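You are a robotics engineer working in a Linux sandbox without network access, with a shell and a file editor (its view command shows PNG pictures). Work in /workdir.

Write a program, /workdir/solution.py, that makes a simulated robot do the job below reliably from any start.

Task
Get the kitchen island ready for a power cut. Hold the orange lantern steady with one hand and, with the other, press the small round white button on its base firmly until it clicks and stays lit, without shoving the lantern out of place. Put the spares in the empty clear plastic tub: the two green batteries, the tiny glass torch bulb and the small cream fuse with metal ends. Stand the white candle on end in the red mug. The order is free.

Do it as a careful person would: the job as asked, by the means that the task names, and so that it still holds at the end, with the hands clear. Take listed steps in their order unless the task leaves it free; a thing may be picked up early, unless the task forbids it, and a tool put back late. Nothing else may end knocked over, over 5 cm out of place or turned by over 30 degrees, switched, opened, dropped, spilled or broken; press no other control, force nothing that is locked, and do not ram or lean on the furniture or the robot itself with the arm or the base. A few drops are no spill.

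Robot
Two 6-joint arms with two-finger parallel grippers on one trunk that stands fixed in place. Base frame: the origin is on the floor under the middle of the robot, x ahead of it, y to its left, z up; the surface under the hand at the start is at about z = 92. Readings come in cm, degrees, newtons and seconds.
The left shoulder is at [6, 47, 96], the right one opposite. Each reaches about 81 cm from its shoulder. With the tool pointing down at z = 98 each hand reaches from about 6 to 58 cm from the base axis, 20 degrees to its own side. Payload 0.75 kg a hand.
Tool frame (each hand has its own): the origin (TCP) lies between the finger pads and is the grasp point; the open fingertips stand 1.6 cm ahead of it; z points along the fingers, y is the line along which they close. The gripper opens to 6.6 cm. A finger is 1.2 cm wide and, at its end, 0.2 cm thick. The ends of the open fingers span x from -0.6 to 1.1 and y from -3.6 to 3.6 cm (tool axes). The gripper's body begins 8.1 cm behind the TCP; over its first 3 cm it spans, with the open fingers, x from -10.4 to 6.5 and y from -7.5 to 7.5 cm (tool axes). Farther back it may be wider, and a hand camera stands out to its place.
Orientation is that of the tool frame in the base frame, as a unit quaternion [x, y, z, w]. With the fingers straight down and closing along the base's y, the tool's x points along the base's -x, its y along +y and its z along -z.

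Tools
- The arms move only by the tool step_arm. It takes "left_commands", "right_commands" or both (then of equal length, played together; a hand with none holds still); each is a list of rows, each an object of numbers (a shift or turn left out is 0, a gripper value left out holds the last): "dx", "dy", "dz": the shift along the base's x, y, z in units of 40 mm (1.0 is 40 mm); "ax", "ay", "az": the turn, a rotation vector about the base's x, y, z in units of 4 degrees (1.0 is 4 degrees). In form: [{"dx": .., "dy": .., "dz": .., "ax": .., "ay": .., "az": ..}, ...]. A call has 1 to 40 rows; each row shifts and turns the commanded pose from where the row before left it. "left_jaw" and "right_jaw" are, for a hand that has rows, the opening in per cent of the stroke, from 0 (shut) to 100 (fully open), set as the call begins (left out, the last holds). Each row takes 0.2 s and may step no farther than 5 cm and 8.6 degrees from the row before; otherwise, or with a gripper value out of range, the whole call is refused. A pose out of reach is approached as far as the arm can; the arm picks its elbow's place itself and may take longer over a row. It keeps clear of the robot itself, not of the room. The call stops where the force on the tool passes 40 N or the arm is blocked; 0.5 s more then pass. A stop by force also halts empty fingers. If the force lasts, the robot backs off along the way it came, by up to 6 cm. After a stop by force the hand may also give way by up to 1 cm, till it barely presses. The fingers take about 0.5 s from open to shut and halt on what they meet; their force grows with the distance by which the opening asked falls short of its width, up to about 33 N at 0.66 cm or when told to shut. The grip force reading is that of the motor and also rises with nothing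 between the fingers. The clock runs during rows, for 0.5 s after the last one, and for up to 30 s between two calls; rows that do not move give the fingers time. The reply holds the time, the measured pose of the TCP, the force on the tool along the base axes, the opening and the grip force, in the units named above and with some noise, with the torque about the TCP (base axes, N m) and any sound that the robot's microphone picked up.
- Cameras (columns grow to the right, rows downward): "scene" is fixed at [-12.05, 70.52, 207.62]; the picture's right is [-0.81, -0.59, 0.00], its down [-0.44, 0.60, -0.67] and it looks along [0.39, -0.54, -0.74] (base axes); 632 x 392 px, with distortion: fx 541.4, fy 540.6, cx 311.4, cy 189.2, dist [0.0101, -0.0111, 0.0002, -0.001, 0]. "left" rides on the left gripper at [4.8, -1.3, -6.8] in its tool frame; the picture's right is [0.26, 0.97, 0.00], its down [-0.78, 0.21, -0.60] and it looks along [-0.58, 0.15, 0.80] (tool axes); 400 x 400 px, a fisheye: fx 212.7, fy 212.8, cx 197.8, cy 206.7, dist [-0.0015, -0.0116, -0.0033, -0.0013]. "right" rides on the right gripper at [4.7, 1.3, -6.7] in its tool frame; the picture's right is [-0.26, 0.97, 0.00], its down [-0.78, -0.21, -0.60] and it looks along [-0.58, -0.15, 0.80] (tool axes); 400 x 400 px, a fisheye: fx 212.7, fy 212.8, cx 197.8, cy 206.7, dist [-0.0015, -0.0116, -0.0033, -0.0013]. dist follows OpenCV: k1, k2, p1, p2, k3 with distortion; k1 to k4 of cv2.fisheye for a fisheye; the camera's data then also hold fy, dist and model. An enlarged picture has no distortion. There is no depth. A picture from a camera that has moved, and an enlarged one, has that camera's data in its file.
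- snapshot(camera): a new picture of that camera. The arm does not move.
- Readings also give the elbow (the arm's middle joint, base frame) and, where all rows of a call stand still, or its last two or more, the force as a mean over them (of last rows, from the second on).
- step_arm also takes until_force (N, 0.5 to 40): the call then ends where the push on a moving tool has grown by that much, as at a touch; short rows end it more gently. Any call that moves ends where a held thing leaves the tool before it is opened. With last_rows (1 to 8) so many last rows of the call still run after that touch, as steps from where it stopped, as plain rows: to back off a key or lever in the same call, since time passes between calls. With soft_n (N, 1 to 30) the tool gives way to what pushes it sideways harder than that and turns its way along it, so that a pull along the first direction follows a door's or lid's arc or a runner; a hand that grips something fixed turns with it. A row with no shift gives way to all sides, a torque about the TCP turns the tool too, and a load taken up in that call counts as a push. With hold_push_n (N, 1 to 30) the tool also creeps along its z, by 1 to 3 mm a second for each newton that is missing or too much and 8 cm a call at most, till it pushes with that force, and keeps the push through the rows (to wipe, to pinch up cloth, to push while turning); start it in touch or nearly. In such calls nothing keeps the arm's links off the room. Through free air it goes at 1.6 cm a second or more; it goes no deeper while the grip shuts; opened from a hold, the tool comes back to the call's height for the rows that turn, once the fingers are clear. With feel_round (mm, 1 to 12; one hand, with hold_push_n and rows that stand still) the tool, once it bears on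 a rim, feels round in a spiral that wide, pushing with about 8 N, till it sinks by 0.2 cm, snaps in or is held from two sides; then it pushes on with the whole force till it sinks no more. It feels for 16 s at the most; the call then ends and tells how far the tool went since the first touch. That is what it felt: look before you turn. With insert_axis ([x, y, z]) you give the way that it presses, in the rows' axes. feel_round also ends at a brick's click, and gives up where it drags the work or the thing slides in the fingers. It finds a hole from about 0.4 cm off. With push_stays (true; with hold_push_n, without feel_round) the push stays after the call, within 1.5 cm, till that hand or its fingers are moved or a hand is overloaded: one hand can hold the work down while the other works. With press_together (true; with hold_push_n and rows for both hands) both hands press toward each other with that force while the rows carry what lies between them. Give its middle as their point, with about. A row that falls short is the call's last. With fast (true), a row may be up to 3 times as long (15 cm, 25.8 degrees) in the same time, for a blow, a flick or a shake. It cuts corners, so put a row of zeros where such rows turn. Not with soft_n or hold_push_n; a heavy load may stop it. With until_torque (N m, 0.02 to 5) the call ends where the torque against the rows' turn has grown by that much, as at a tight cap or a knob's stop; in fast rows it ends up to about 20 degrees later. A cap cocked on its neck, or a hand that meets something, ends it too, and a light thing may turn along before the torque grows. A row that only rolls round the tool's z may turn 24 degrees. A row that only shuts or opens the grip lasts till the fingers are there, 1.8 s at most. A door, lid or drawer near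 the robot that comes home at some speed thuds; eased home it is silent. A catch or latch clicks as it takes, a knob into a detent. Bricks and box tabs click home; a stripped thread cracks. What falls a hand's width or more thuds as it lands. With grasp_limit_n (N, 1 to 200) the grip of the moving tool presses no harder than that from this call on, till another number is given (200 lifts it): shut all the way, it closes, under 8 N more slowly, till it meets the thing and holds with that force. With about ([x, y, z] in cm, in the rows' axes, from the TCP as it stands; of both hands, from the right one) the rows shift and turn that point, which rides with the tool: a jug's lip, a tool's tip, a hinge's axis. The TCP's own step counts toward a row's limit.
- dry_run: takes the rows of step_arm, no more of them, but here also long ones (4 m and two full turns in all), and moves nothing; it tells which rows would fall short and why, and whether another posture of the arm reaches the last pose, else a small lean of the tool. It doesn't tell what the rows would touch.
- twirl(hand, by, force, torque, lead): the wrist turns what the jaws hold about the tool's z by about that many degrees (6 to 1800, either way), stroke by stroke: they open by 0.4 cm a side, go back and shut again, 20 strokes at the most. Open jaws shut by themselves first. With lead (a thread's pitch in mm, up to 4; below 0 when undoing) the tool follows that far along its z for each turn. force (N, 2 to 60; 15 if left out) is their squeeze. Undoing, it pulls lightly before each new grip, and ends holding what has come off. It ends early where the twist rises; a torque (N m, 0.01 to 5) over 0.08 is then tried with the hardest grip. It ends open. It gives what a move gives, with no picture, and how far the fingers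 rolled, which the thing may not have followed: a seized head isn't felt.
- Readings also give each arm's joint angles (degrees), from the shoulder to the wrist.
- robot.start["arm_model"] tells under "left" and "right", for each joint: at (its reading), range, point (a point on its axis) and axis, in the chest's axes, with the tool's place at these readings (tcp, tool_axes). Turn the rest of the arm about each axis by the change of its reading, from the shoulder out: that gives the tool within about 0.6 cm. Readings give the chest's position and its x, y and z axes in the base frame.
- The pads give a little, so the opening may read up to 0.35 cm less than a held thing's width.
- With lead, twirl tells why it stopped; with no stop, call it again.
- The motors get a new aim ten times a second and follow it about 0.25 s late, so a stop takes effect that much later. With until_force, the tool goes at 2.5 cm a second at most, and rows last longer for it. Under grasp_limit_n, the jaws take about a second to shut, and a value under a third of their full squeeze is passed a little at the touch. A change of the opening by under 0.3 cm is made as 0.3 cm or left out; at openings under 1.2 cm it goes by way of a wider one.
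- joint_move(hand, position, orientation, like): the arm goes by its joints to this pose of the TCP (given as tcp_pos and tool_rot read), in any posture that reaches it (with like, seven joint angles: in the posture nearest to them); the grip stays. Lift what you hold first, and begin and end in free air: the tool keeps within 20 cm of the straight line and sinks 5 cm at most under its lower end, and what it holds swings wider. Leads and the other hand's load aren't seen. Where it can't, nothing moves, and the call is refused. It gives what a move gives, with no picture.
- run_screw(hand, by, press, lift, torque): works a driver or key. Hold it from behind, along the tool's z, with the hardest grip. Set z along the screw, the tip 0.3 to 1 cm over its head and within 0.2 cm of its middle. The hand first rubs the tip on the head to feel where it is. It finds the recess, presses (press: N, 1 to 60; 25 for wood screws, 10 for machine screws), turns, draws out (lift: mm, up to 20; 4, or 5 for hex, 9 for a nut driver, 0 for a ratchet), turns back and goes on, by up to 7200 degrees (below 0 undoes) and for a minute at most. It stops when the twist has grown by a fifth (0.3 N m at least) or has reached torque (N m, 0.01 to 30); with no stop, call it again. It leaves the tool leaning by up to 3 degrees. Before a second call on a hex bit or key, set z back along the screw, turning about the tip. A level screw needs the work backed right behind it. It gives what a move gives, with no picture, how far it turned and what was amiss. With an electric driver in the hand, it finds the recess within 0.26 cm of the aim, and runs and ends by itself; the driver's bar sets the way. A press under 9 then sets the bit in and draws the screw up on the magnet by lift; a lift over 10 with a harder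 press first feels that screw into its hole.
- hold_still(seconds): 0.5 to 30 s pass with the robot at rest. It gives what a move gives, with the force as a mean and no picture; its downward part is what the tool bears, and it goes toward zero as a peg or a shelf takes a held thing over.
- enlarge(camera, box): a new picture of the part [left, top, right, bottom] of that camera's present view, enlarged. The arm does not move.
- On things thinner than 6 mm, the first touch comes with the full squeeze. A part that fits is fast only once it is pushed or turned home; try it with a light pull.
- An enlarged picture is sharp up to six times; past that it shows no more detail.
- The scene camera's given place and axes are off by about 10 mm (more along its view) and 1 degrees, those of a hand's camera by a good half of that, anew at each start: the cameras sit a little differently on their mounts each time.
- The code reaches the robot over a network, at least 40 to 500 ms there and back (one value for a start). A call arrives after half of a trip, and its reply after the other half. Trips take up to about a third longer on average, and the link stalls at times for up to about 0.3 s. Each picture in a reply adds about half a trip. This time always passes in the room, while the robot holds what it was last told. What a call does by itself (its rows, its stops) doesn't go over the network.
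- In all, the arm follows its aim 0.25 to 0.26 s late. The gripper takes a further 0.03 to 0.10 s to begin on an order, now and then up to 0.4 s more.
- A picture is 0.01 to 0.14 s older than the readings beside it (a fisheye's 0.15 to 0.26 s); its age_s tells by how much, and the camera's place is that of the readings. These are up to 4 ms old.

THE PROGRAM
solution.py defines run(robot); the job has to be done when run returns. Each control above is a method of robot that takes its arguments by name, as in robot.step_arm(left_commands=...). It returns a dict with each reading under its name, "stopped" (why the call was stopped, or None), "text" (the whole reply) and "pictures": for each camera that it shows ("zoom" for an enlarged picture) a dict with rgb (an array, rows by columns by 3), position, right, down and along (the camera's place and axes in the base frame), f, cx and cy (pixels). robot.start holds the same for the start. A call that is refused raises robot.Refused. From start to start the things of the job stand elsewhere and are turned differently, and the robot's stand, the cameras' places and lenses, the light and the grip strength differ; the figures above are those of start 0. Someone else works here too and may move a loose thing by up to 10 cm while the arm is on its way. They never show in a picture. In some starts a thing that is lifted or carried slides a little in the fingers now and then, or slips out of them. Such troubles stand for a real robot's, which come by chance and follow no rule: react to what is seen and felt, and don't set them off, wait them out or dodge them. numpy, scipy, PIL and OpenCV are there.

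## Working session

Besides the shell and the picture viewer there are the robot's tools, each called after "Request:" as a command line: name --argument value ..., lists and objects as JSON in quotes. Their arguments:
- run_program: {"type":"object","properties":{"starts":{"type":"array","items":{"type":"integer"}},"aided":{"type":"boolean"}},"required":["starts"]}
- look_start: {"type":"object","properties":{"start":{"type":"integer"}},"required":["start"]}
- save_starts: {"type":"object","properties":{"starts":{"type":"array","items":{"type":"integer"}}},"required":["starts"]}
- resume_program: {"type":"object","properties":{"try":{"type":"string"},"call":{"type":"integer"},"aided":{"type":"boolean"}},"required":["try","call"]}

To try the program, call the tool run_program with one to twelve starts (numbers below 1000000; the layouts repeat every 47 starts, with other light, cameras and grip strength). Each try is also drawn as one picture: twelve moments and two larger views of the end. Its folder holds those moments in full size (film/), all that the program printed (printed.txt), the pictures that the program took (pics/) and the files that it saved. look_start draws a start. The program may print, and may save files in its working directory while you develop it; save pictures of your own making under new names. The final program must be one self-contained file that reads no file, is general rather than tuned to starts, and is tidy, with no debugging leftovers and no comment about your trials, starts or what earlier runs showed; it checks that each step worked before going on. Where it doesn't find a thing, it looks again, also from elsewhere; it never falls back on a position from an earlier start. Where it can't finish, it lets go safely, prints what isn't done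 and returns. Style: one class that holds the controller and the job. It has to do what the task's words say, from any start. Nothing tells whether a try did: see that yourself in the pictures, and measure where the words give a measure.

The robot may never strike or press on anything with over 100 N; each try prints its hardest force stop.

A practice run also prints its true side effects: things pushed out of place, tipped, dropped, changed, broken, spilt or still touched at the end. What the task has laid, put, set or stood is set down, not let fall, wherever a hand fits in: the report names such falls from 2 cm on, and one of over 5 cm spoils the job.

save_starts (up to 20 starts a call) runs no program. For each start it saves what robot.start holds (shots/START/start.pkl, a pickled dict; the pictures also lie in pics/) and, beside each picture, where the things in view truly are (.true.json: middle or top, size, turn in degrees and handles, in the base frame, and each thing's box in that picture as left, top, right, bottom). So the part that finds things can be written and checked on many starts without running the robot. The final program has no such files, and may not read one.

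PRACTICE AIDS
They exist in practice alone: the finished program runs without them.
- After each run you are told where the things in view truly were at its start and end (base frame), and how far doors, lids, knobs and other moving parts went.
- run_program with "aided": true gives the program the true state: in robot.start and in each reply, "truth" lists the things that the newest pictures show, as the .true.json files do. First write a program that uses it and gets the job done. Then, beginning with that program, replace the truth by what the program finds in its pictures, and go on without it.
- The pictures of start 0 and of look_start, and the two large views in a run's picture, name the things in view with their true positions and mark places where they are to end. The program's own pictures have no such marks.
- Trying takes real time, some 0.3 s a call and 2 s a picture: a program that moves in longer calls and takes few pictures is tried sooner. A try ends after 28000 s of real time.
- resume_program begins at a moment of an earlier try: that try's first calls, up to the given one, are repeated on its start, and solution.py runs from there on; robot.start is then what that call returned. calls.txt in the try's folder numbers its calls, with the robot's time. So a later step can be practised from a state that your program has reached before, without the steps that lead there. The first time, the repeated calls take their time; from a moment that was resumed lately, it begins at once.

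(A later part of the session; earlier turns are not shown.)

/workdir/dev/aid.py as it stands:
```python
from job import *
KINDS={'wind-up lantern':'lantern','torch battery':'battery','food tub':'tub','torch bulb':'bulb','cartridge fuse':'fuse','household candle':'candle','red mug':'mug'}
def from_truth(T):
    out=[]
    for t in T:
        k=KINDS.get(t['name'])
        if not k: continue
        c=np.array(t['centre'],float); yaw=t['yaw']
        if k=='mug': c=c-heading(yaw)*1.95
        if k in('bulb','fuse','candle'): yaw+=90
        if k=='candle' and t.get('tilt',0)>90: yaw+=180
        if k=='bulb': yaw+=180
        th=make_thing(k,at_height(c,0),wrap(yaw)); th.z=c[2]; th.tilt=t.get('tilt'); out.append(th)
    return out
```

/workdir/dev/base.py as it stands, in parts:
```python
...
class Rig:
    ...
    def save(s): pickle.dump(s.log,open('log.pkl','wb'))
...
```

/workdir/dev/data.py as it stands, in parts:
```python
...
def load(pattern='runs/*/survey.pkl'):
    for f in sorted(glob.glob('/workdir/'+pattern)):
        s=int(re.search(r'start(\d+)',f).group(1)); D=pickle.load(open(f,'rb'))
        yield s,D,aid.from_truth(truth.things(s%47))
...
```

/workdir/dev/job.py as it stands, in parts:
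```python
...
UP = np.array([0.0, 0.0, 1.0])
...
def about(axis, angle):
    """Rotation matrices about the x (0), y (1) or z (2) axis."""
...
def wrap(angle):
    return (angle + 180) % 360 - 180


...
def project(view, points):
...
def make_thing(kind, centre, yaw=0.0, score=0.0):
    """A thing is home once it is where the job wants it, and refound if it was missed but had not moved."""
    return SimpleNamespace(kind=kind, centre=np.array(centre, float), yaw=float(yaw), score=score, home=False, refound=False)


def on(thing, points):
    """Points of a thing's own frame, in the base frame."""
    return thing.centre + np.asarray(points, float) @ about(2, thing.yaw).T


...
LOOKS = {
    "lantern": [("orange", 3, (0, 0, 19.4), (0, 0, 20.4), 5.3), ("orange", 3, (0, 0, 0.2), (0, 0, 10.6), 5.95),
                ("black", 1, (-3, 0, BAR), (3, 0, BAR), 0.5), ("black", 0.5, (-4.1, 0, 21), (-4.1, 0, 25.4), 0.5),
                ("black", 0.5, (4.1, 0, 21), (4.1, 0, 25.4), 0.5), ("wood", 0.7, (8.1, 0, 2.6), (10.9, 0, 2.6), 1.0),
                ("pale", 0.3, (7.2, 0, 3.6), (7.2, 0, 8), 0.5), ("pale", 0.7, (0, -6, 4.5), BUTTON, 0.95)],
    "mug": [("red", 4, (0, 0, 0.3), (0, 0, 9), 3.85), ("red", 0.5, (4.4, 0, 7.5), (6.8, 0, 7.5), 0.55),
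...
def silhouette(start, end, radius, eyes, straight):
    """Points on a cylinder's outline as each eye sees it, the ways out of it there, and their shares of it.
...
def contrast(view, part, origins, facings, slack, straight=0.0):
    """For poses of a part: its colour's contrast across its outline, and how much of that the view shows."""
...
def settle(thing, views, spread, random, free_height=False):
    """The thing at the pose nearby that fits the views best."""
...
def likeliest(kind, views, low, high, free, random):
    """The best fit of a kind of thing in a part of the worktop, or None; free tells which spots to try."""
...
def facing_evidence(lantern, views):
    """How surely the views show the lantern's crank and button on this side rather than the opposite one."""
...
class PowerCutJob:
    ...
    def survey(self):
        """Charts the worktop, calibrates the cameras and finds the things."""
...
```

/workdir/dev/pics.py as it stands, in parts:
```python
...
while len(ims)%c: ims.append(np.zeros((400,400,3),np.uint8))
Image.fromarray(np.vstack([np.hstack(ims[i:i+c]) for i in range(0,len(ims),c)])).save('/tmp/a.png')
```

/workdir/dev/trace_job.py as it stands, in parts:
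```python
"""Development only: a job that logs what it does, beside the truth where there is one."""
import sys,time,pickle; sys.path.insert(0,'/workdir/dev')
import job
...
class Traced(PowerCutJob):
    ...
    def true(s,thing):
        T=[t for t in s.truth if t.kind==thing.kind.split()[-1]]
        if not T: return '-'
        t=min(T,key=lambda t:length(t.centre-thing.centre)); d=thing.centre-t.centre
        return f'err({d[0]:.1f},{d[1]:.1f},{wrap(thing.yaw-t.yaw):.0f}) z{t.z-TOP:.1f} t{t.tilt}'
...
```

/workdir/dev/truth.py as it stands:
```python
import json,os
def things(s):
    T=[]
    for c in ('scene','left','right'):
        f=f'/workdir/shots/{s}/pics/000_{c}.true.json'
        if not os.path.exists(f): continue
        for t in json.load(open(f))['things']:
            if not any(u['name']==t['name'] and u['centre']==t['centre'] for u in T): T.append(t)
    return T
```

```bash
cd /workdir; cat > /tmp/hd.py <<'E'
import sys,pickle; sys.path.insert(0,'/workdir/dev')
from job import *
import job
from PIL import Image
np.set_printoptions(precision=2,suppress=True,linewidth=200)
ims=[]
LOOKS['handle']=[LOOKS['lantern'][0]]+LOOKS['lantern'][2:5]
def draw(v,t):
    im=np.clip(v.rgb,0,255).astype(np.uint8).copy(); im[v.seen==0]=im[v.seen==0]//2+np.array([0,0,60],np.uint8)
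    for c,w,a,b,r in LOOKS[t.kind]:
        eyes=((v.position-t.centre)@about(2,t.yaw))[None]
        p=on(t,silhouette(np.array(a,float),np.array(b,float),r,eyes,0)[0][0])
        for u in project(v,p): cv2.circle(im,tuple(int(x) for x in u),1,(0,255,0),-1)
    return im
for s in (14,1,4,33):
    for d in pickle.load(open(f'/tmp/conf_{s}.pkl','rb')):
        v=d['views'][0]
        if v.model!='fisheye': continue
        rg=np.random.default_rng(0); T=d['true']; b=d['before']
        if d.get('button'):
            t=settle(make_thing('button',b.centre,b.yaw),[v],0.6,rg,True); print(s,d['n'],'BUTTON',round(t.score,2),(t.centre-b.centre)@about(2,b.yaw)); ims.append(cv2.putText(draw(v,t),f"{s}:{d['n']} {t.score:.2f}",(2,16),0,0.6,(0,255,0),2)); continue
        t=settle(b,[v],0.7,rg,True); h=settle(make_thing('handle',b.centre,b.yaw),[v],0.7,rg,True)
        print(s,d['n'],'reg' if v.points is not None else '   ',f'before {(b.centre-T.centre)[:2]} lantern {t.score:.2f}',t.centre-T.centre,round(wrap(t.yaw-T.yaw)),f'handle {h.score:.2f}',h.centre-T.centre,round(wrap(h.yaw-T.yaw)))
        if h.score<0.5 or len(ims)<2: ims.append(cv2.putText(draw(v,h),f"{s}:{d['n']} {h.score:.2f}",(2,16),0,0.6,(0,255,0),2))
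ims=ims[:16]
while len(ims)%4: ims.append(np.zeros((400,400,3),np.uint8))
Image.fromarray(np.vstack([np.hstack(ims[i:i+4]) for i in range(0,len(ims),4)])).save('/tmp/a.png')
E
python3 /tmp/hd.py
```

```text
14 33     before [0.06 0.28] lantern 0.34 [-0.12  0.11 -0.32] -2 handle 0.68 [-0.14  0.14 -0.31] -3
14 35     before [-0.22  0.15] lantern 0.27 [ 0.22 -0.32 -0.34] -4 handle 0.51 [-0.47 -0.34 -0.02] -9
14 51     before [0.07 0.28] lantern 0.33 [ 0.04  0.02 -0.38] -2 handle 0.66 [-0.1   0.08 -0.33] -3
14 53     before [-0.06  0.02] lantern 0.24 [-0.03 -0.44 -0.02] 0 handle 0.50 [-0.64 -0.46  0.22] -9
14 74     before [-2.79 -1.8 ] lantern 0.27 [-2.19 -1.    0.96] -3 handle 0.47 [-2.07 -0.91  0.76] -2
14 76     before [-2.79 -1.8 ] lantern 0.29 [-1.79 -0.81  0.55] -3 handle 0.67 [-0.36 -0.17 -0.25] -1
14 82 BUTTON -0.0 [-0.09 -0.02 -0.17]
14 98     before [-0.01  0.51] lantern 0.36 [ 0.07  0.03 -0.52] -1 handle 0.71 [-0.25 -0.08 -0.33] -1
14 100     before [-0.27 -0.1 ] lantern 0.34 [ 0.04 -0.17 -0.33] -3 handle 0.68 [ 0.07 -0.17 -0.37] -3
14 124     before [-1.56 -1.73] lantern 0.45 [ 0.07 -0.15 -0.37] -1 handle 0.64 [-0.01 -0.33 -0.07] 1
14 127     before [ 0.07 -0.18] lantern 0.44 [ 0.23 -0.13 -0.36] -1 handle 0.63 [ 0.21 -0.13 -0.39] 0
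14 133 BUTTON 1.0 [ 0.3  -0.06  0.32]
14 148     before [0.03 0.54] lantern 0.39 [ 0.14  0.03 -0.49] -1 handle 0.78 [-0.24 -0.31 -0.17] -1
14 150     before [-0.08 -0.2 ] lantern 0.39 [-0.02 -0.28 -0.35] -3 handle 0.75 [-0.13 -0.36 -0.32] -3
14 171     before [0.04 0.18] lantern 0.34 [-0.08 -0.06 -0.39] -2 handle 0.68 [-0.14  0.01 -0.36] -2
14 173     before [-0.16 -0.01] lantern 0.30 [ 1.07 -0.08 -0.66] -1 handle 0.54 [-0.04 -0.42 -0.13] -7
14 195     before [-0.03  0.24] lantern 0.34 [-0.09  0.   -0.36] -3 handle 0.65 [-0.2   0.05 -0.32] -2
14 197     before [-0.22  0.04] lantern 0.28 [ 1.27 -0.16 -0.65] -1 handle 0.52 [-0.85 -0.28  0.25] -10
14 219     before [0.   0.19] lantern 0.34 [ 0.37 -0.06 -0.57] -2 handle 0.67 [ 0.48 -0.07 -0.62] -2
14 222     before [ 0.49 -0.09] lantern 0.29 [ 2.49 -0.5  -1.07] 0 handle 0.48 [ 0.35 -0.89 -0.01] 10
1 36     before [0.3  0.03] lantern 0.38 [ 0.16 -0.12  0.04] 0 handle 0.59 [-0.16 -0.6   0.77] 0
1 38     before [ 0.15 -0.12] lantern 0.39 [ 0.07 -0.1   0.05] 0 handle 0.58 [-0.03 -0.32  0.36] 0
1 45 BUTTON 1.0 [-0.13  0.11 -0.11]
1 62     before [0.3 0. ] lantern 0.34 [ 0.15  0.2  -0.44] 2 handle 0.59 [-0.03 -0.72  0.63] 0
1 64     before [0.15 0.11] lantern 0.27 [ 0.05 -0.33  0.02] 0 handle 0.71 [-0.08 -0.79  0.56] -1
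1 77     before [0.27 0.03] lantern 0.32 [ 0.53  0.15 -0.05] 0 handle 0.62 [ 0.46  0.09 -0.01] -2
1 79 reg before [0.63 0.29] lantern 0.31 [ 1.2   1.15 -0.17] -3 handle 0.60 [ 1.44  1.61 -0.35] -6
1 86 BUTTON 1.0 [ 1.96  0.67 -0.18]
4 37 reg before [-0.61 -0.28] lantern 0.54 [-0.51 -0.3  -0.36] -1 handle 0.65 [-0.69 -0.17 -0.16] -1
4 40 reg before [-0.53 -0.28] lantern 0.53 [-0.47 -0.41 -0.49] -1 handle 0.64 [-0.59 -0.27 -0.36] 1
4 65 reg before [-0.55 -0.29] lantern 0.49 [-0.41 -0.51 -0.78] -1 handle 0.66 [-0.66 -0.2  -0.52] 0
4 68 reg before [-0.43 -0.5 ] lantern 0.45 [-0.47 -0.27 -0.42] 0 handle 0.58 [-0.54 -0.15 -0.26] 1
4 92 reg before [-0.56 -0.37] lantern 0.52 [-0.53 -0.37 -0.4 ] -2 handle 0.64 [-0.75 -0.09 -0.21] -2
4 95 reg before [-0.55 -0.37] lantern 0.45 [-0.45 -0.31 -0.39] -2 handle 0.59 [-0.53 -0.2  -0.28] -1
4 119     before [-0.61 -0.29] lantern 0.42 [-0.59  0.07 -0.41] -1 handle 0.64 [-0.58 -0.45  0.11] -1
4 122     before [-0.59  0.09] lantern 0.31 [-0.51 -0.2  -0.27] 0 handle 0.51 [-0.55 -0.31 -0.09] -1
4 135     before [-0.58 -0.29] lantern 0.43 [-0.51 -0.06 -0.42] -1 handle 0.59 [-0.48 -0.39 -0.05] -1
4 138     before [-0.52 -0.06] lantern 0.35 [-0.57 -0.37 -0.17] 0 handle 0.55 [-0.44 -0.29 -0.24] -1
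33 36     before [ 0.18 -0.18] lantern 0.37 [-0.29 -0.27 -0.15] 1 handle 0.65 [-0.26 -0.26 -0.17] 1
33 38     before [-0.21 -0.23] lantern 0.36 [-0.25 -0.37 -0.18] 0 handle 0.68 [-0.2  -0.48 -0.13] -2
33 44 BUTTON 1.0 [-0.35 -0.07  0.03]
33 61     before [ 0.18 -0.21] lantern 0.45 [-0.42 -0.29 -0.07] 2 handle 0.75 [-0.31 -0.3  -0.12] 1
33 63     before [-0.34 -0.24] lantern 0.37 [-0.11 -0.26 -0.22] 0 handle 0.72 [-0.12 -0.26 -0.21] 0
33 69 BUTTON 1.0 [-0.1   0.05  0.03]
33 86     before [ 0.19 -0.27] lantern 0.31 [ 0.59 -0.17 -0.22] -1 handle 0.62 [ 0.43 -0.1  -0.18] 0
```

View /tmp/a.png

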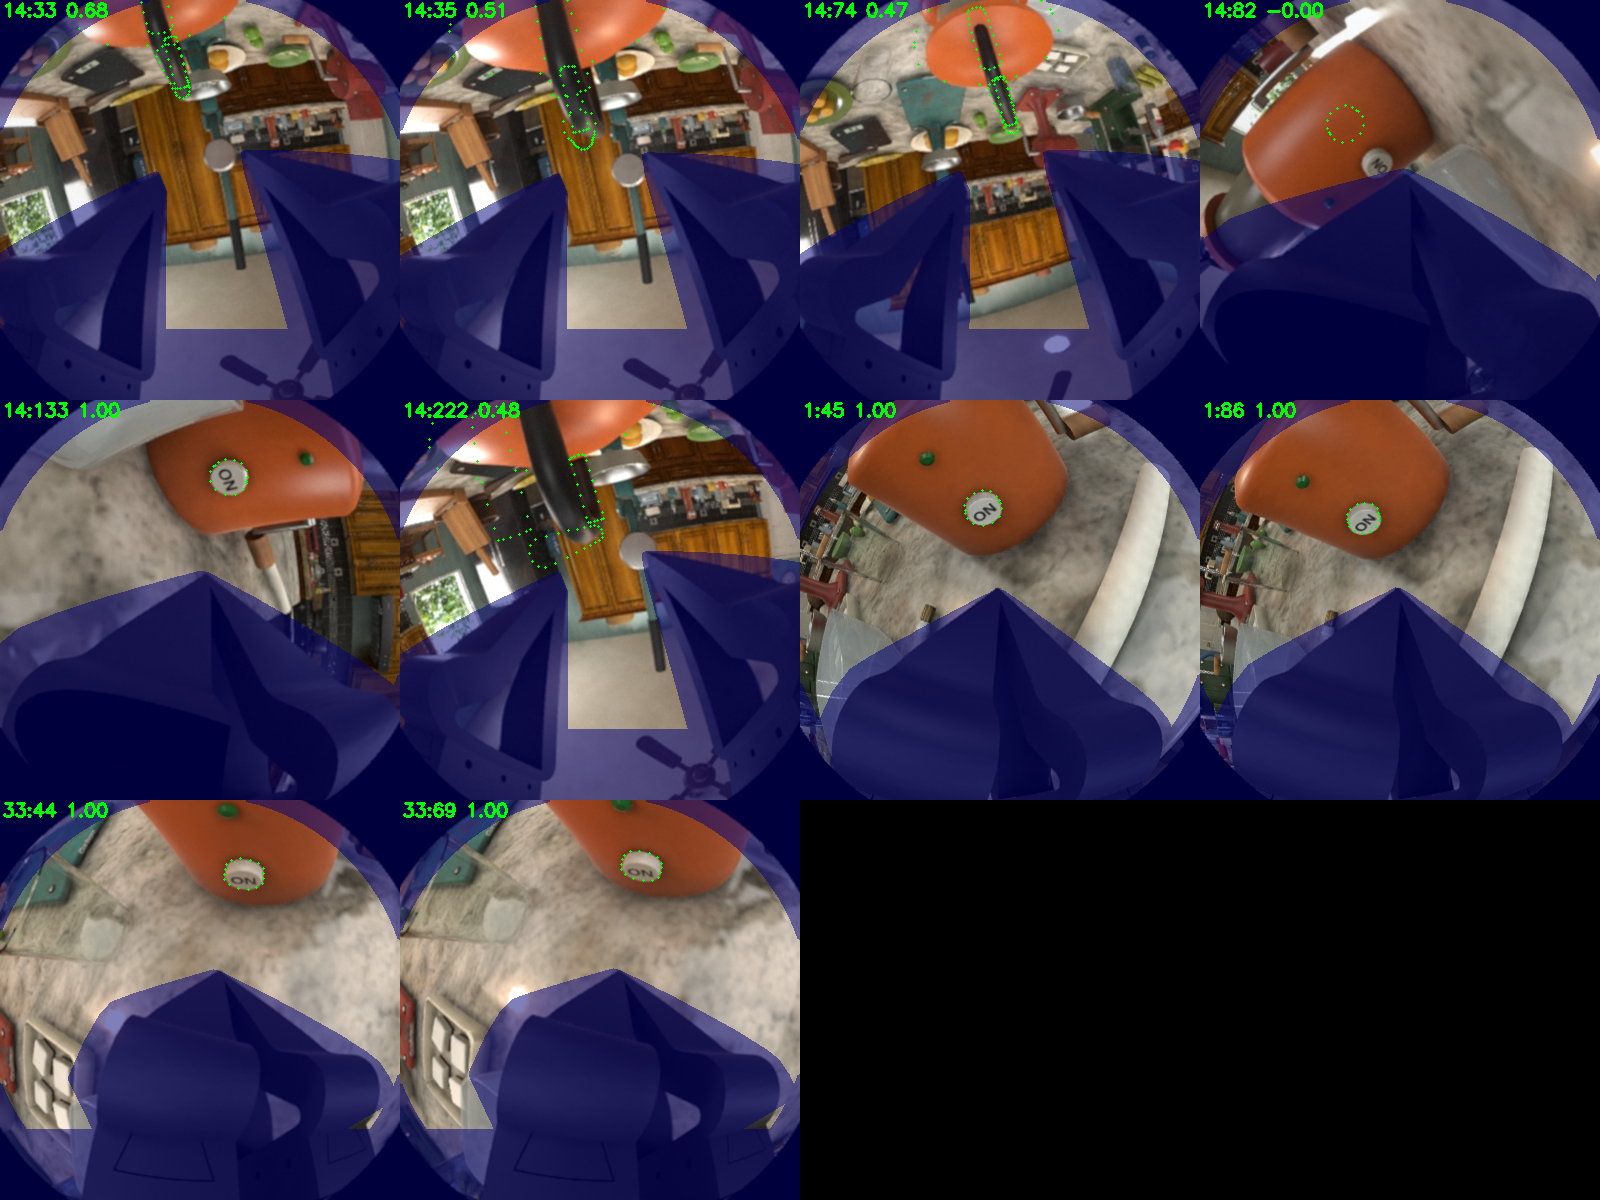

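```bash
cd /workdir; for s in 14 4; do echo == $s; grep -E "jaw .* 0 ->|before set|set_lantern_down|plan_stroke" runs/015_start$s/log.txt | cut -c1-170; done; python3 - <<'E'
import json
for t in json.load(open('/workdir/shots/14/pics/000_scene.true.json'))['things']:
    if 'lantern' in t['name']: print(t)
E
```

```text
== 14
  30     65s  plan_stroke right 16/16 lift 2 cost 0.9
  49     93s  plan_stroke right 16/16 lift 2 cost 0.8
  55    108s   jaw right 0 -> 0.97 F 32.7 tip [ 59.18 -26.87  25.26] z [ 0.94 -0.1  -0.32] q [ 34.   7.  84. -64.  43.  70.]
  62    118s  before set down [([43.5, -23.7, 106.7], -157.0, 6), -0.0] 0.95
  69    127s  set_lantern_down [([45.2, -22.6, 105.4], -154.0, 0), -0.0]
  72    135s  jaw left 0 -> 0.0 F 26.1 tip [25.96 41.61 26.68] z [ 0.35 -0.09 -0.93] q [-16. -36.  95.   0. 100.  -0.]
  78    144s   jaw right 0 -> 0.97 F 33.1 tip [ 43.36 -23.72  25.43] z [ 0.75  0.33 -0.58] q [ 37. -17. 100. -16.  44.  20.]
  85    156s  before set down [([45.3, -22.7, 105.4], -156.0, 0), -0.0] 0.97
  91    164s  set_lantern_down [([45.3, -22.7, 105.4], -156.0, 0), -0.0]
  96    177s  plan_stroke right 5/5 lift 2 cost 0.8
 104    192s   jaw right 0 -> 0.97 F 33.0 tip [ 46.35 -22.48  25.28] z [ 0.82  0.32 -0.47] q [ 38. -14. 102. -27.  33.  31.]
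 112    204s  before set down [([44.2, -23.8, 106.5], -132.0, 4), -0.0] 0.95
 119    214s  set_lantern_down [([45.3, -22.7, 105.4], -131.0, 0), -0.0]
 122    221s  jaw left 0 -> 0.0 F 25.7 tip [26.35 41.71 27.21] z [ 0.35 -0.08 -0.93] q [-14. -35.  94.  -1. 100.   1.]
 129    234s   jaw right 0 -> 0.95 F 33.3 tip [ 46.26 -21.85  25.14] z [ 0.58  0.66 -0.48] q [ 22. -12. 101.  39.  39. 136.]
 136    245s  before set down [([45.3, -22.7, 105.4], -131.0, 0), -0.0] 0.95
 142    252s  set_lantern_down [([45.3, -22.7, 105.4], -131.0, 0), -0.0]
 146    265s  plan_stroke right 14/14 lift 2 cost 0.8
 152    276s   jaw right 0 -> 0.95 F 32.8 tip [ 46.1  -22.03  25.  ] z [ 0.58  0.61 -0.54] q [ 24. -11.  97.  28.  43. -36.]
 160    290s  before set down [([59.2, -27.0, 106.7], 175.0, 5), -0.0] 0.95
 167    299s  set_lantern_down [([60.5, -27.1, 105.4], 175.0, 0), -0.0]
 169    303s  plan_stroke right 3/3 lift 2 cost 0.9
 175    313s   jaw right 0 -> 0.95 F 33.1 tip [ 61.59 -27.3   25.27] z [ 0.94 -0.1  -0.34] q [ 32.  11.  78. -58.  42.  65.]
 182    321s  before set down [([60.4, -26.8, 105.7], 175.0, 3), -0.0] 0.95
 190    331s  set_lantern_down [([61.3, -27.1, 105.4], 175.0, 0), -0.0]
 193    335s  plan_stroke right 4/4 lift 2 cost 0.9
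 199    346s   jaw right 0 -> 0.97 F 32.2 tip [ 62.22 -27.24  25.43] z [ 0.95 -0.13 -0.27] q [ 32.  12.  79. -67.  42.  74.]
 206    354s  before set down [([61.4, -27.0, 105.6], 172.0, 2), -0.0] 0.95
 214    363s  set_lantern_down [([61.9, -27.1, 105.4], 173.0, 0), -0.0]
 217    367s  plan_stroke right 4/4 lift 2 cost 0.9
 227    382s   jaw right 0 -> 0.95 F 32.7 tip [ 63.65 -27.52  25.28] z [ 0.96 -0.14 -0.26] q [ 31.  15.  76. -68.  42.  75.]
 234    390s  before set down [([62.5, -27.3, 105.9], 172.0, 5), -0.0] 0.95
 242    400s  set_lantern_down [([64.3, -27.6, 105.4], 172.0, 0), -0.0]
== 4
  34     63s  plan_stroke right 23/23 lift 2 cost 3.2
  43    112s   jaw right 0 -> 0.75 F 27.3 tip [ 48.72 -22.34  25.4 ] z [ 0.73 -0.49 -0.47] q [ 53.  17.  64. -62.  92. 166.]
  50    120s  before set down [([48.2, -20.5, 105.5], 69.0, 1), -0.0] 0.73
  57    130s  set_lantern_down [([48.0, -20.7, 105.4], 69.0, 0), -0.0]
  63    135s  plan_stroke right 24/24 lift 2 cost 3.5
  71    183s   jaw right 0 -> 0.93 F 26.8 tip [ 48.52 -21.8   25.62] z [ 0.71 -0.59 -0.38] q [ 55.  22.  60. -69.  97. 166.]
  77    190s  before set down [([47.8, -21.3, 105.9], 69.0, 5), -0.0] 0.92
  84    199s  set_lantern_down [([47.3, -22.7, 105.4], 70.0, 0), -0.0]
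  90    205s  plan_stroke right 24/24 lift 2 cost 2.9
  99    253s   jaw right 0 -> 0.76 F 27.2 tip [ 47.77 -23.87  25.37] z [ 0.68 -0.54 -0.49] q [ 52.  17.  64. -61.  95. 164.]
 106    261s  before set down [([47.4, -22.4, 105.6], 73.0, 2), -0.0] 0.75
 113    271s  set_lantern_down [([47.3, -23.0, 105.4], 73.0, 0), -0.0]
 117    276s  plan_stroke right 3/3 lift 2 cost 0.9
 133    303s  plan_stroke right 3/3 lift 2 cost 0.8
 140    319s   jaw right 0 -> 0.97 F 27.4 tip [ 47.26 -22.24  25.4 ] z [ 0.28  0.88 -0.38] q [ 9. -1. 92. 67. 65. 98.]
 147    326s  before set down [([47.9, -20.9, 106.6], 67.0, 0), -0.0] 0.97
 154    336s  set_lantern_down [([47.8, -20.8, 105.4], 67.0, 0), -0.0]
{'name': 'wind-up lantern', 'centre': [58.0, -26.7, 105.4], 'size': [12.0, 12.0, 26.8], 'yaw': 176.0, 'tilt': 0, 'foot_top_z': [92.0, 118.8], 'handles': [[58.0, -26.7, 118.2]], 'box': [218, 125, 263, 204]}
{'name': 'lantern switch', 'centre': [58.5, -20.3, 96.5], 'handles': [[58.5, -20.0, 96.5]], 'moves': 'slides', 'axis': [-0.07, -1.0, 0.0], 'now': -0.0, 'shut_open': [0.0, 0.4], 'box': [238, 193, 244, 198]}
{'name': 'lantern crank', 'centre': [49.1, -26.0, 95.5], 'handles': [[48.5, -26.0, 94.6]], 'moves': 'turns', 'axis': [1.0, -0.07, 0.0], 'pivot': [51.9, -26.2, 99.8], 'now': 0.0, 'shut_open': [0.0, 360.0], 'box': [262, 172, 279, 189]}
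```

```bash
cd /workdir; cat > /tmp/fe.py <<'E'
import sys,pickle,time,glob; sys.path.insert(0,'/workdir/dev')
from job import *
import aid
np.set_printoptions(precision=2,suppress=True,linewidth=200)
rg=np.random.default_rng(0)
def test(tag,v,T):
    t0=time.time(); t=likeliest('lantern',[v],T.centre[:2]-9+rg.normal(0,2,2),T.centre[:2]+9,lambda s:s[...,0]>0,rg); dt=time.time()-t0
    y0=t.yaw
    if abs(wrap(t.yaw-T.yaw))>90: t.yaw+=180
    print(tag,f'yaw {T.yaw:.0f} score {t.score:.2f} err',(t.centre-T.centre)[:2],f'{wrap(y0-T.yaw):.0f} evidence {facing_evidence(t,[v]):.2f} {dt:.1f}s')
for s in (14,1,4,33):
    for d in pickle.load(open(f'/tmp/conf_{s}.pkl','rb'))[:14]:
        v=d['views'][0]
        if v.model!='fisheye' and d['true'] is not None: test(f'{s}:{d["n"]}',v,d['true'])
import truth
for f in sorted(glob.glob('runs/*/survey.pkl')):
    s=int(f.split('start')[1].split('/')[0]); S=pickle.load(open(f,'rb')); v=S['views'][0]; v.cues={}
    test(f[5:-11],v,[t for t in aid.from_truth(truth.things(s)) if t.kind=='lantern'][0])
E
python3 /tmp/fe.py
```

```text
14:29 yaw 176 score 0.66 err [0.06 0.28] 1 evidence 0.40 0.2s
14:30 yaw 176 score 0.66 err [0.07 0.27] 1 evidence 0.40 0.2s
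14:48 yaw 176 score 0.68 err [0.05 0.32] 1 evidence 0.38 0.2s
14:49 yaw 176 score 0.67 err [0.05 0.3 ] 1 evidence 0.40 0.2s
14:71 yaw -154 score 0.56 err [-0.04  0.53] 2 evidence 0.15 0.2s
14:95 yaw -156 score 0.59 err [-0.03  0.55] 2 evidence 0.09 0.2s
14:96 yaw -156 score 0.59 err [-0.01  0.54] 2 evidence 0.11 0.2s
1:31 yaw -120 score 0.56 err [0.27 0.08] -0 evidence 0.39 0.2s
1:32 yaw -120 score 0.56 err [0.34 0.01] 1 evidence 0.38 0.2s
1:58 yaw -120 score 0.56 err [0.22 0.04] -1 evidence 0.38 0.2s
1:59 yaw -120 score 0.56 err [0.24 0.04] -1 evidence 0.37 0.2s
1:73 yaw -120 score 0.56 err [0.24 0.05] -0 evidence 0.38 0.2s
1:74 yaw -120 score 0.56 err [0.23 0.05] -0 evidence 0.38 0.3s
4:32 yaw 67 score 0.60 err [-0.59 -0.24] -1 evidence 0.15 0.3s
4:34 yaw 67 score 0.61 err [-0.6 -0.3] -1 evidence 0.15 0.2s
4:61 yaw 69 score 0.62 err [-0.55 -0.27] -0 evidence 0.15 0.2s
4:63 yaw 69 score 0.63 err [-0.54 -0.27] -0 evidence 0.15 0.2s
4:88 yaw 70 score 0.57 err [-0.59 -0.34] -1 evidence 0.15 0.2s
4:90 yaw 70 score 0.58 err [-0.58 -0.35] -1 evidence 0.15 0.2s
4:117 yaw 73 score 0.62 err [-0.61 -0.29] -1 evidence 0.15 0.2s
33:31 yaw -174 score 0.51 err [ 0.18 -0.18] 132 evidence -0.14 0.3s
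33:32 yaw -174 score 0.52 err [ 0.18 -0.23] -178 evidence 0.42 0.2s
33:57 yaw -174 score 0.52 err [ 0.19 -0.25] -176 evidence 0.42 0.2s
33:58 yaw -174 score 0.52 err [ 0.18 -0.2 ] 133 evidence -0.14 0.2s
33:82 yaw -174 score 0.53 err [ 0.22 -0.25] 1 evidence 0.42 0.2s
33:83 yaw -174 score 0.51 err [ 0.22 -0.23] 133 evidence -0.14 0.2s
33:94 yaw -174 score 0.51 err [ 0.19 -0.23] 132 evidence -0.14 0.3s
008_start2 yaw 57 score 0.63 err [-0.37 -0.4 ] 1 evidence 0.39 0.3s
009_start1 yaw -120 score 0.57 err [0.32 0.24] -1 evidence 0.39 0.3s
009_start10 yaw -44 score 0.64 err [-0.49 -0.84] 0 evidence 0.59 0.3s
009_start25 yaw -148 score 0.74 err [-0.05 -0.14] 0 evidence 0.39 0.4s
011_start15 yaw -114 score 0.61 err [ 0.18 -0.14] 1 evidence 0.34 0.3s
011_start20 yaw -120 score 0.55 err [0.56 0.09] 2 evidence 0.40 0.3s
011_start28 yaw -177 score 0.65 err [ 0.77 -0.23] 1 evidence 0.45 0.3s
012_start18 yaw -110 score 0.72 err [-0.49 -0.68] -1 evidence 0.44 0.3s
012_start5 yaw -100 score 0.58 err [0.06 0.43] 2 evidence 0.41 0.3s
013_start11 yaw -174 score 0.74 err [-0.04  0.32] 2 evidence 0.45 0.3s
014_start0 yaw 166 score 0.72 err [ 0.48 -0.88] -1 evidence 0.67 0.3s
014_start4 yaw 67 score 0.62 err [-0.54 -0.25] -0 evidence 0.15 0.3s
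015_start1 yaw -120 score 0.57 err [0.26 0.12] -0 evidence 0.39 0.3s
015_start14 yaw 176 score 0.71 err [0.04 0.32] 2 evidence 0.43 0.3s
015_start33 yaw -174 score 0.53 err [ 0.23 -0.22] -175 evidence 0.42 0.3s
015_start4 yaw 67 score 0.62 err [-0.53 -0.27] -0 evidence 0.15 0.3s
```

```bash
cd /workdir; cat > /tmp/v33.py <<'E'
import sys,pickle; sys.path.insert(0,'/workdir/dev')
from job import *
from PIL import Image
np.set_printoptions(precision=2,suppress=True,linewidth=200)
ims=[]
for s,k in((33,0),(14,0),(4,0)):
    d=pickle.load(open(f'/tmp/conf_{s}.pkl','rb'))[k]; v=d['views'][0]; t=d['after']
    im=np.clip(v.rgb,0,255).astype(np.uint8).copy(); raw=im.copy()
    for part in LOOKS[t.kind]:
        c,w,a,b,r=part
        print(s,c,a,[np.round(x,2) for x in contrast(v,part,np.array([t.centre]*3),about(2,t.yaw+np.array([0,132,180])),0.45)])
    u=project(v,t.centre+13*UP).astype(int); ims.append(cv2.resize(raw[max(u[1]-150,0):u[1]+150,max(u[0]-150,0):u[0]+150],(500,500),interpolation=cv2.INTER_CUBIC))
Image.fromarray(np.hstack(ims)).save('/tmp/a.png')
E
python3 /tmp/v33.py
```

```text
33 orange (0, 0, 19.4) [array([0.82, 0.82, 0.82]), array([1., 1., 1.])]
33 orange (0, 0, 0.2) [array([0.69, 0.69, 0.69]), array([1., 1., 1.])]
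33 black (-3, 0, 26.2) [array([-0.08,  0.1 , -0.08]), array([1., 1., 1.])]
33 black (-4.1, 0, 21) [array([ 0.96,  0.01, -0.05]), array([1., 1., 1.])]
33 black (4.1, 0, 21) [array([-0.05,  0.  ,  0.96]), array([1., 1., 1.])]
33 wood (8.1, 0, 2.6) [array([-0.09,  0.  , -0.05]), array([1., 1., 1.])]
33 pale (7.2, 0, 3.6) [array([-0.14,  0.33, -0.15]), array([1., 1., 1.])]
33 pale (0, -6, 4.5) [array([0.38, 0.41, 0.3 ]), array([1., 1., 1.])]
14 orange (0, 0, 19.4) [array([0.71, 0.71, 0.71]), array([1., 1., 1.])]
14 orange (0, 0, 0.2) [array([0.65, 0.65, 0.65]), array([1., 1., 1.])]
14 black (-3, 0, 26.2) [array([ 0.48, -0.03,  0.48]), array([1., 1., 1.])]
14 black (-4.1, 0, 21) [array([0.5 , 0.  , 0.68]), array([1., 1., 1.])]
14 black (4.1, 0, 21) [array([ 0.68, -0.01,  0.5 ]), array([1., 1., 1.])]
14 wood (8.1, 0, 2.6) [array([ 0.85, -0.09,  0.  ]), array([1., 1., 1.])]
14 pale (7.2, 0, 3.6) [array([-0.12,  0.06,  0.  ]), array([1., 1., 1.])]
14 pale (0, -6, 4.5) [array([ 0.85, -0.27,  0.29]), array([1., 1., 1.])]
4 orange (0, 0, 19.4) [array([0.74, 0.74, 0.74]), array([1., 1., 1.])]
4 orange (0, 0, 0.2) [array([0.63, 0.63, 0.63]), array([1., 1., 1.])]
4 black (-3, 0, 26.2) [array([ 0.27, -0.02,  0.27]), array([1., 1., 1.])]
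4 black (-4.1, 0, 21) [array([0.35, 0.  , 0.39]), array([1., 1., 1.])]
4 black (4.1, 0, 21) [array([ 0.39, -0.06,  0.35]), array([1., 1., 1.])]
4 wood (8.1, 0, 2.6) [array([0.89, 0.08, 0.  ]), array([1., 1., 1.])]
4 pale (7.2, 0, 3.6) [array([ 0.09, -0.01,  0.06]), array([1., 1., 1.])]
4 pale (0, -6, 4.5) [array([ 0.59, -0.1 ,  0.  ]), array([1., 1., 1.])]
```

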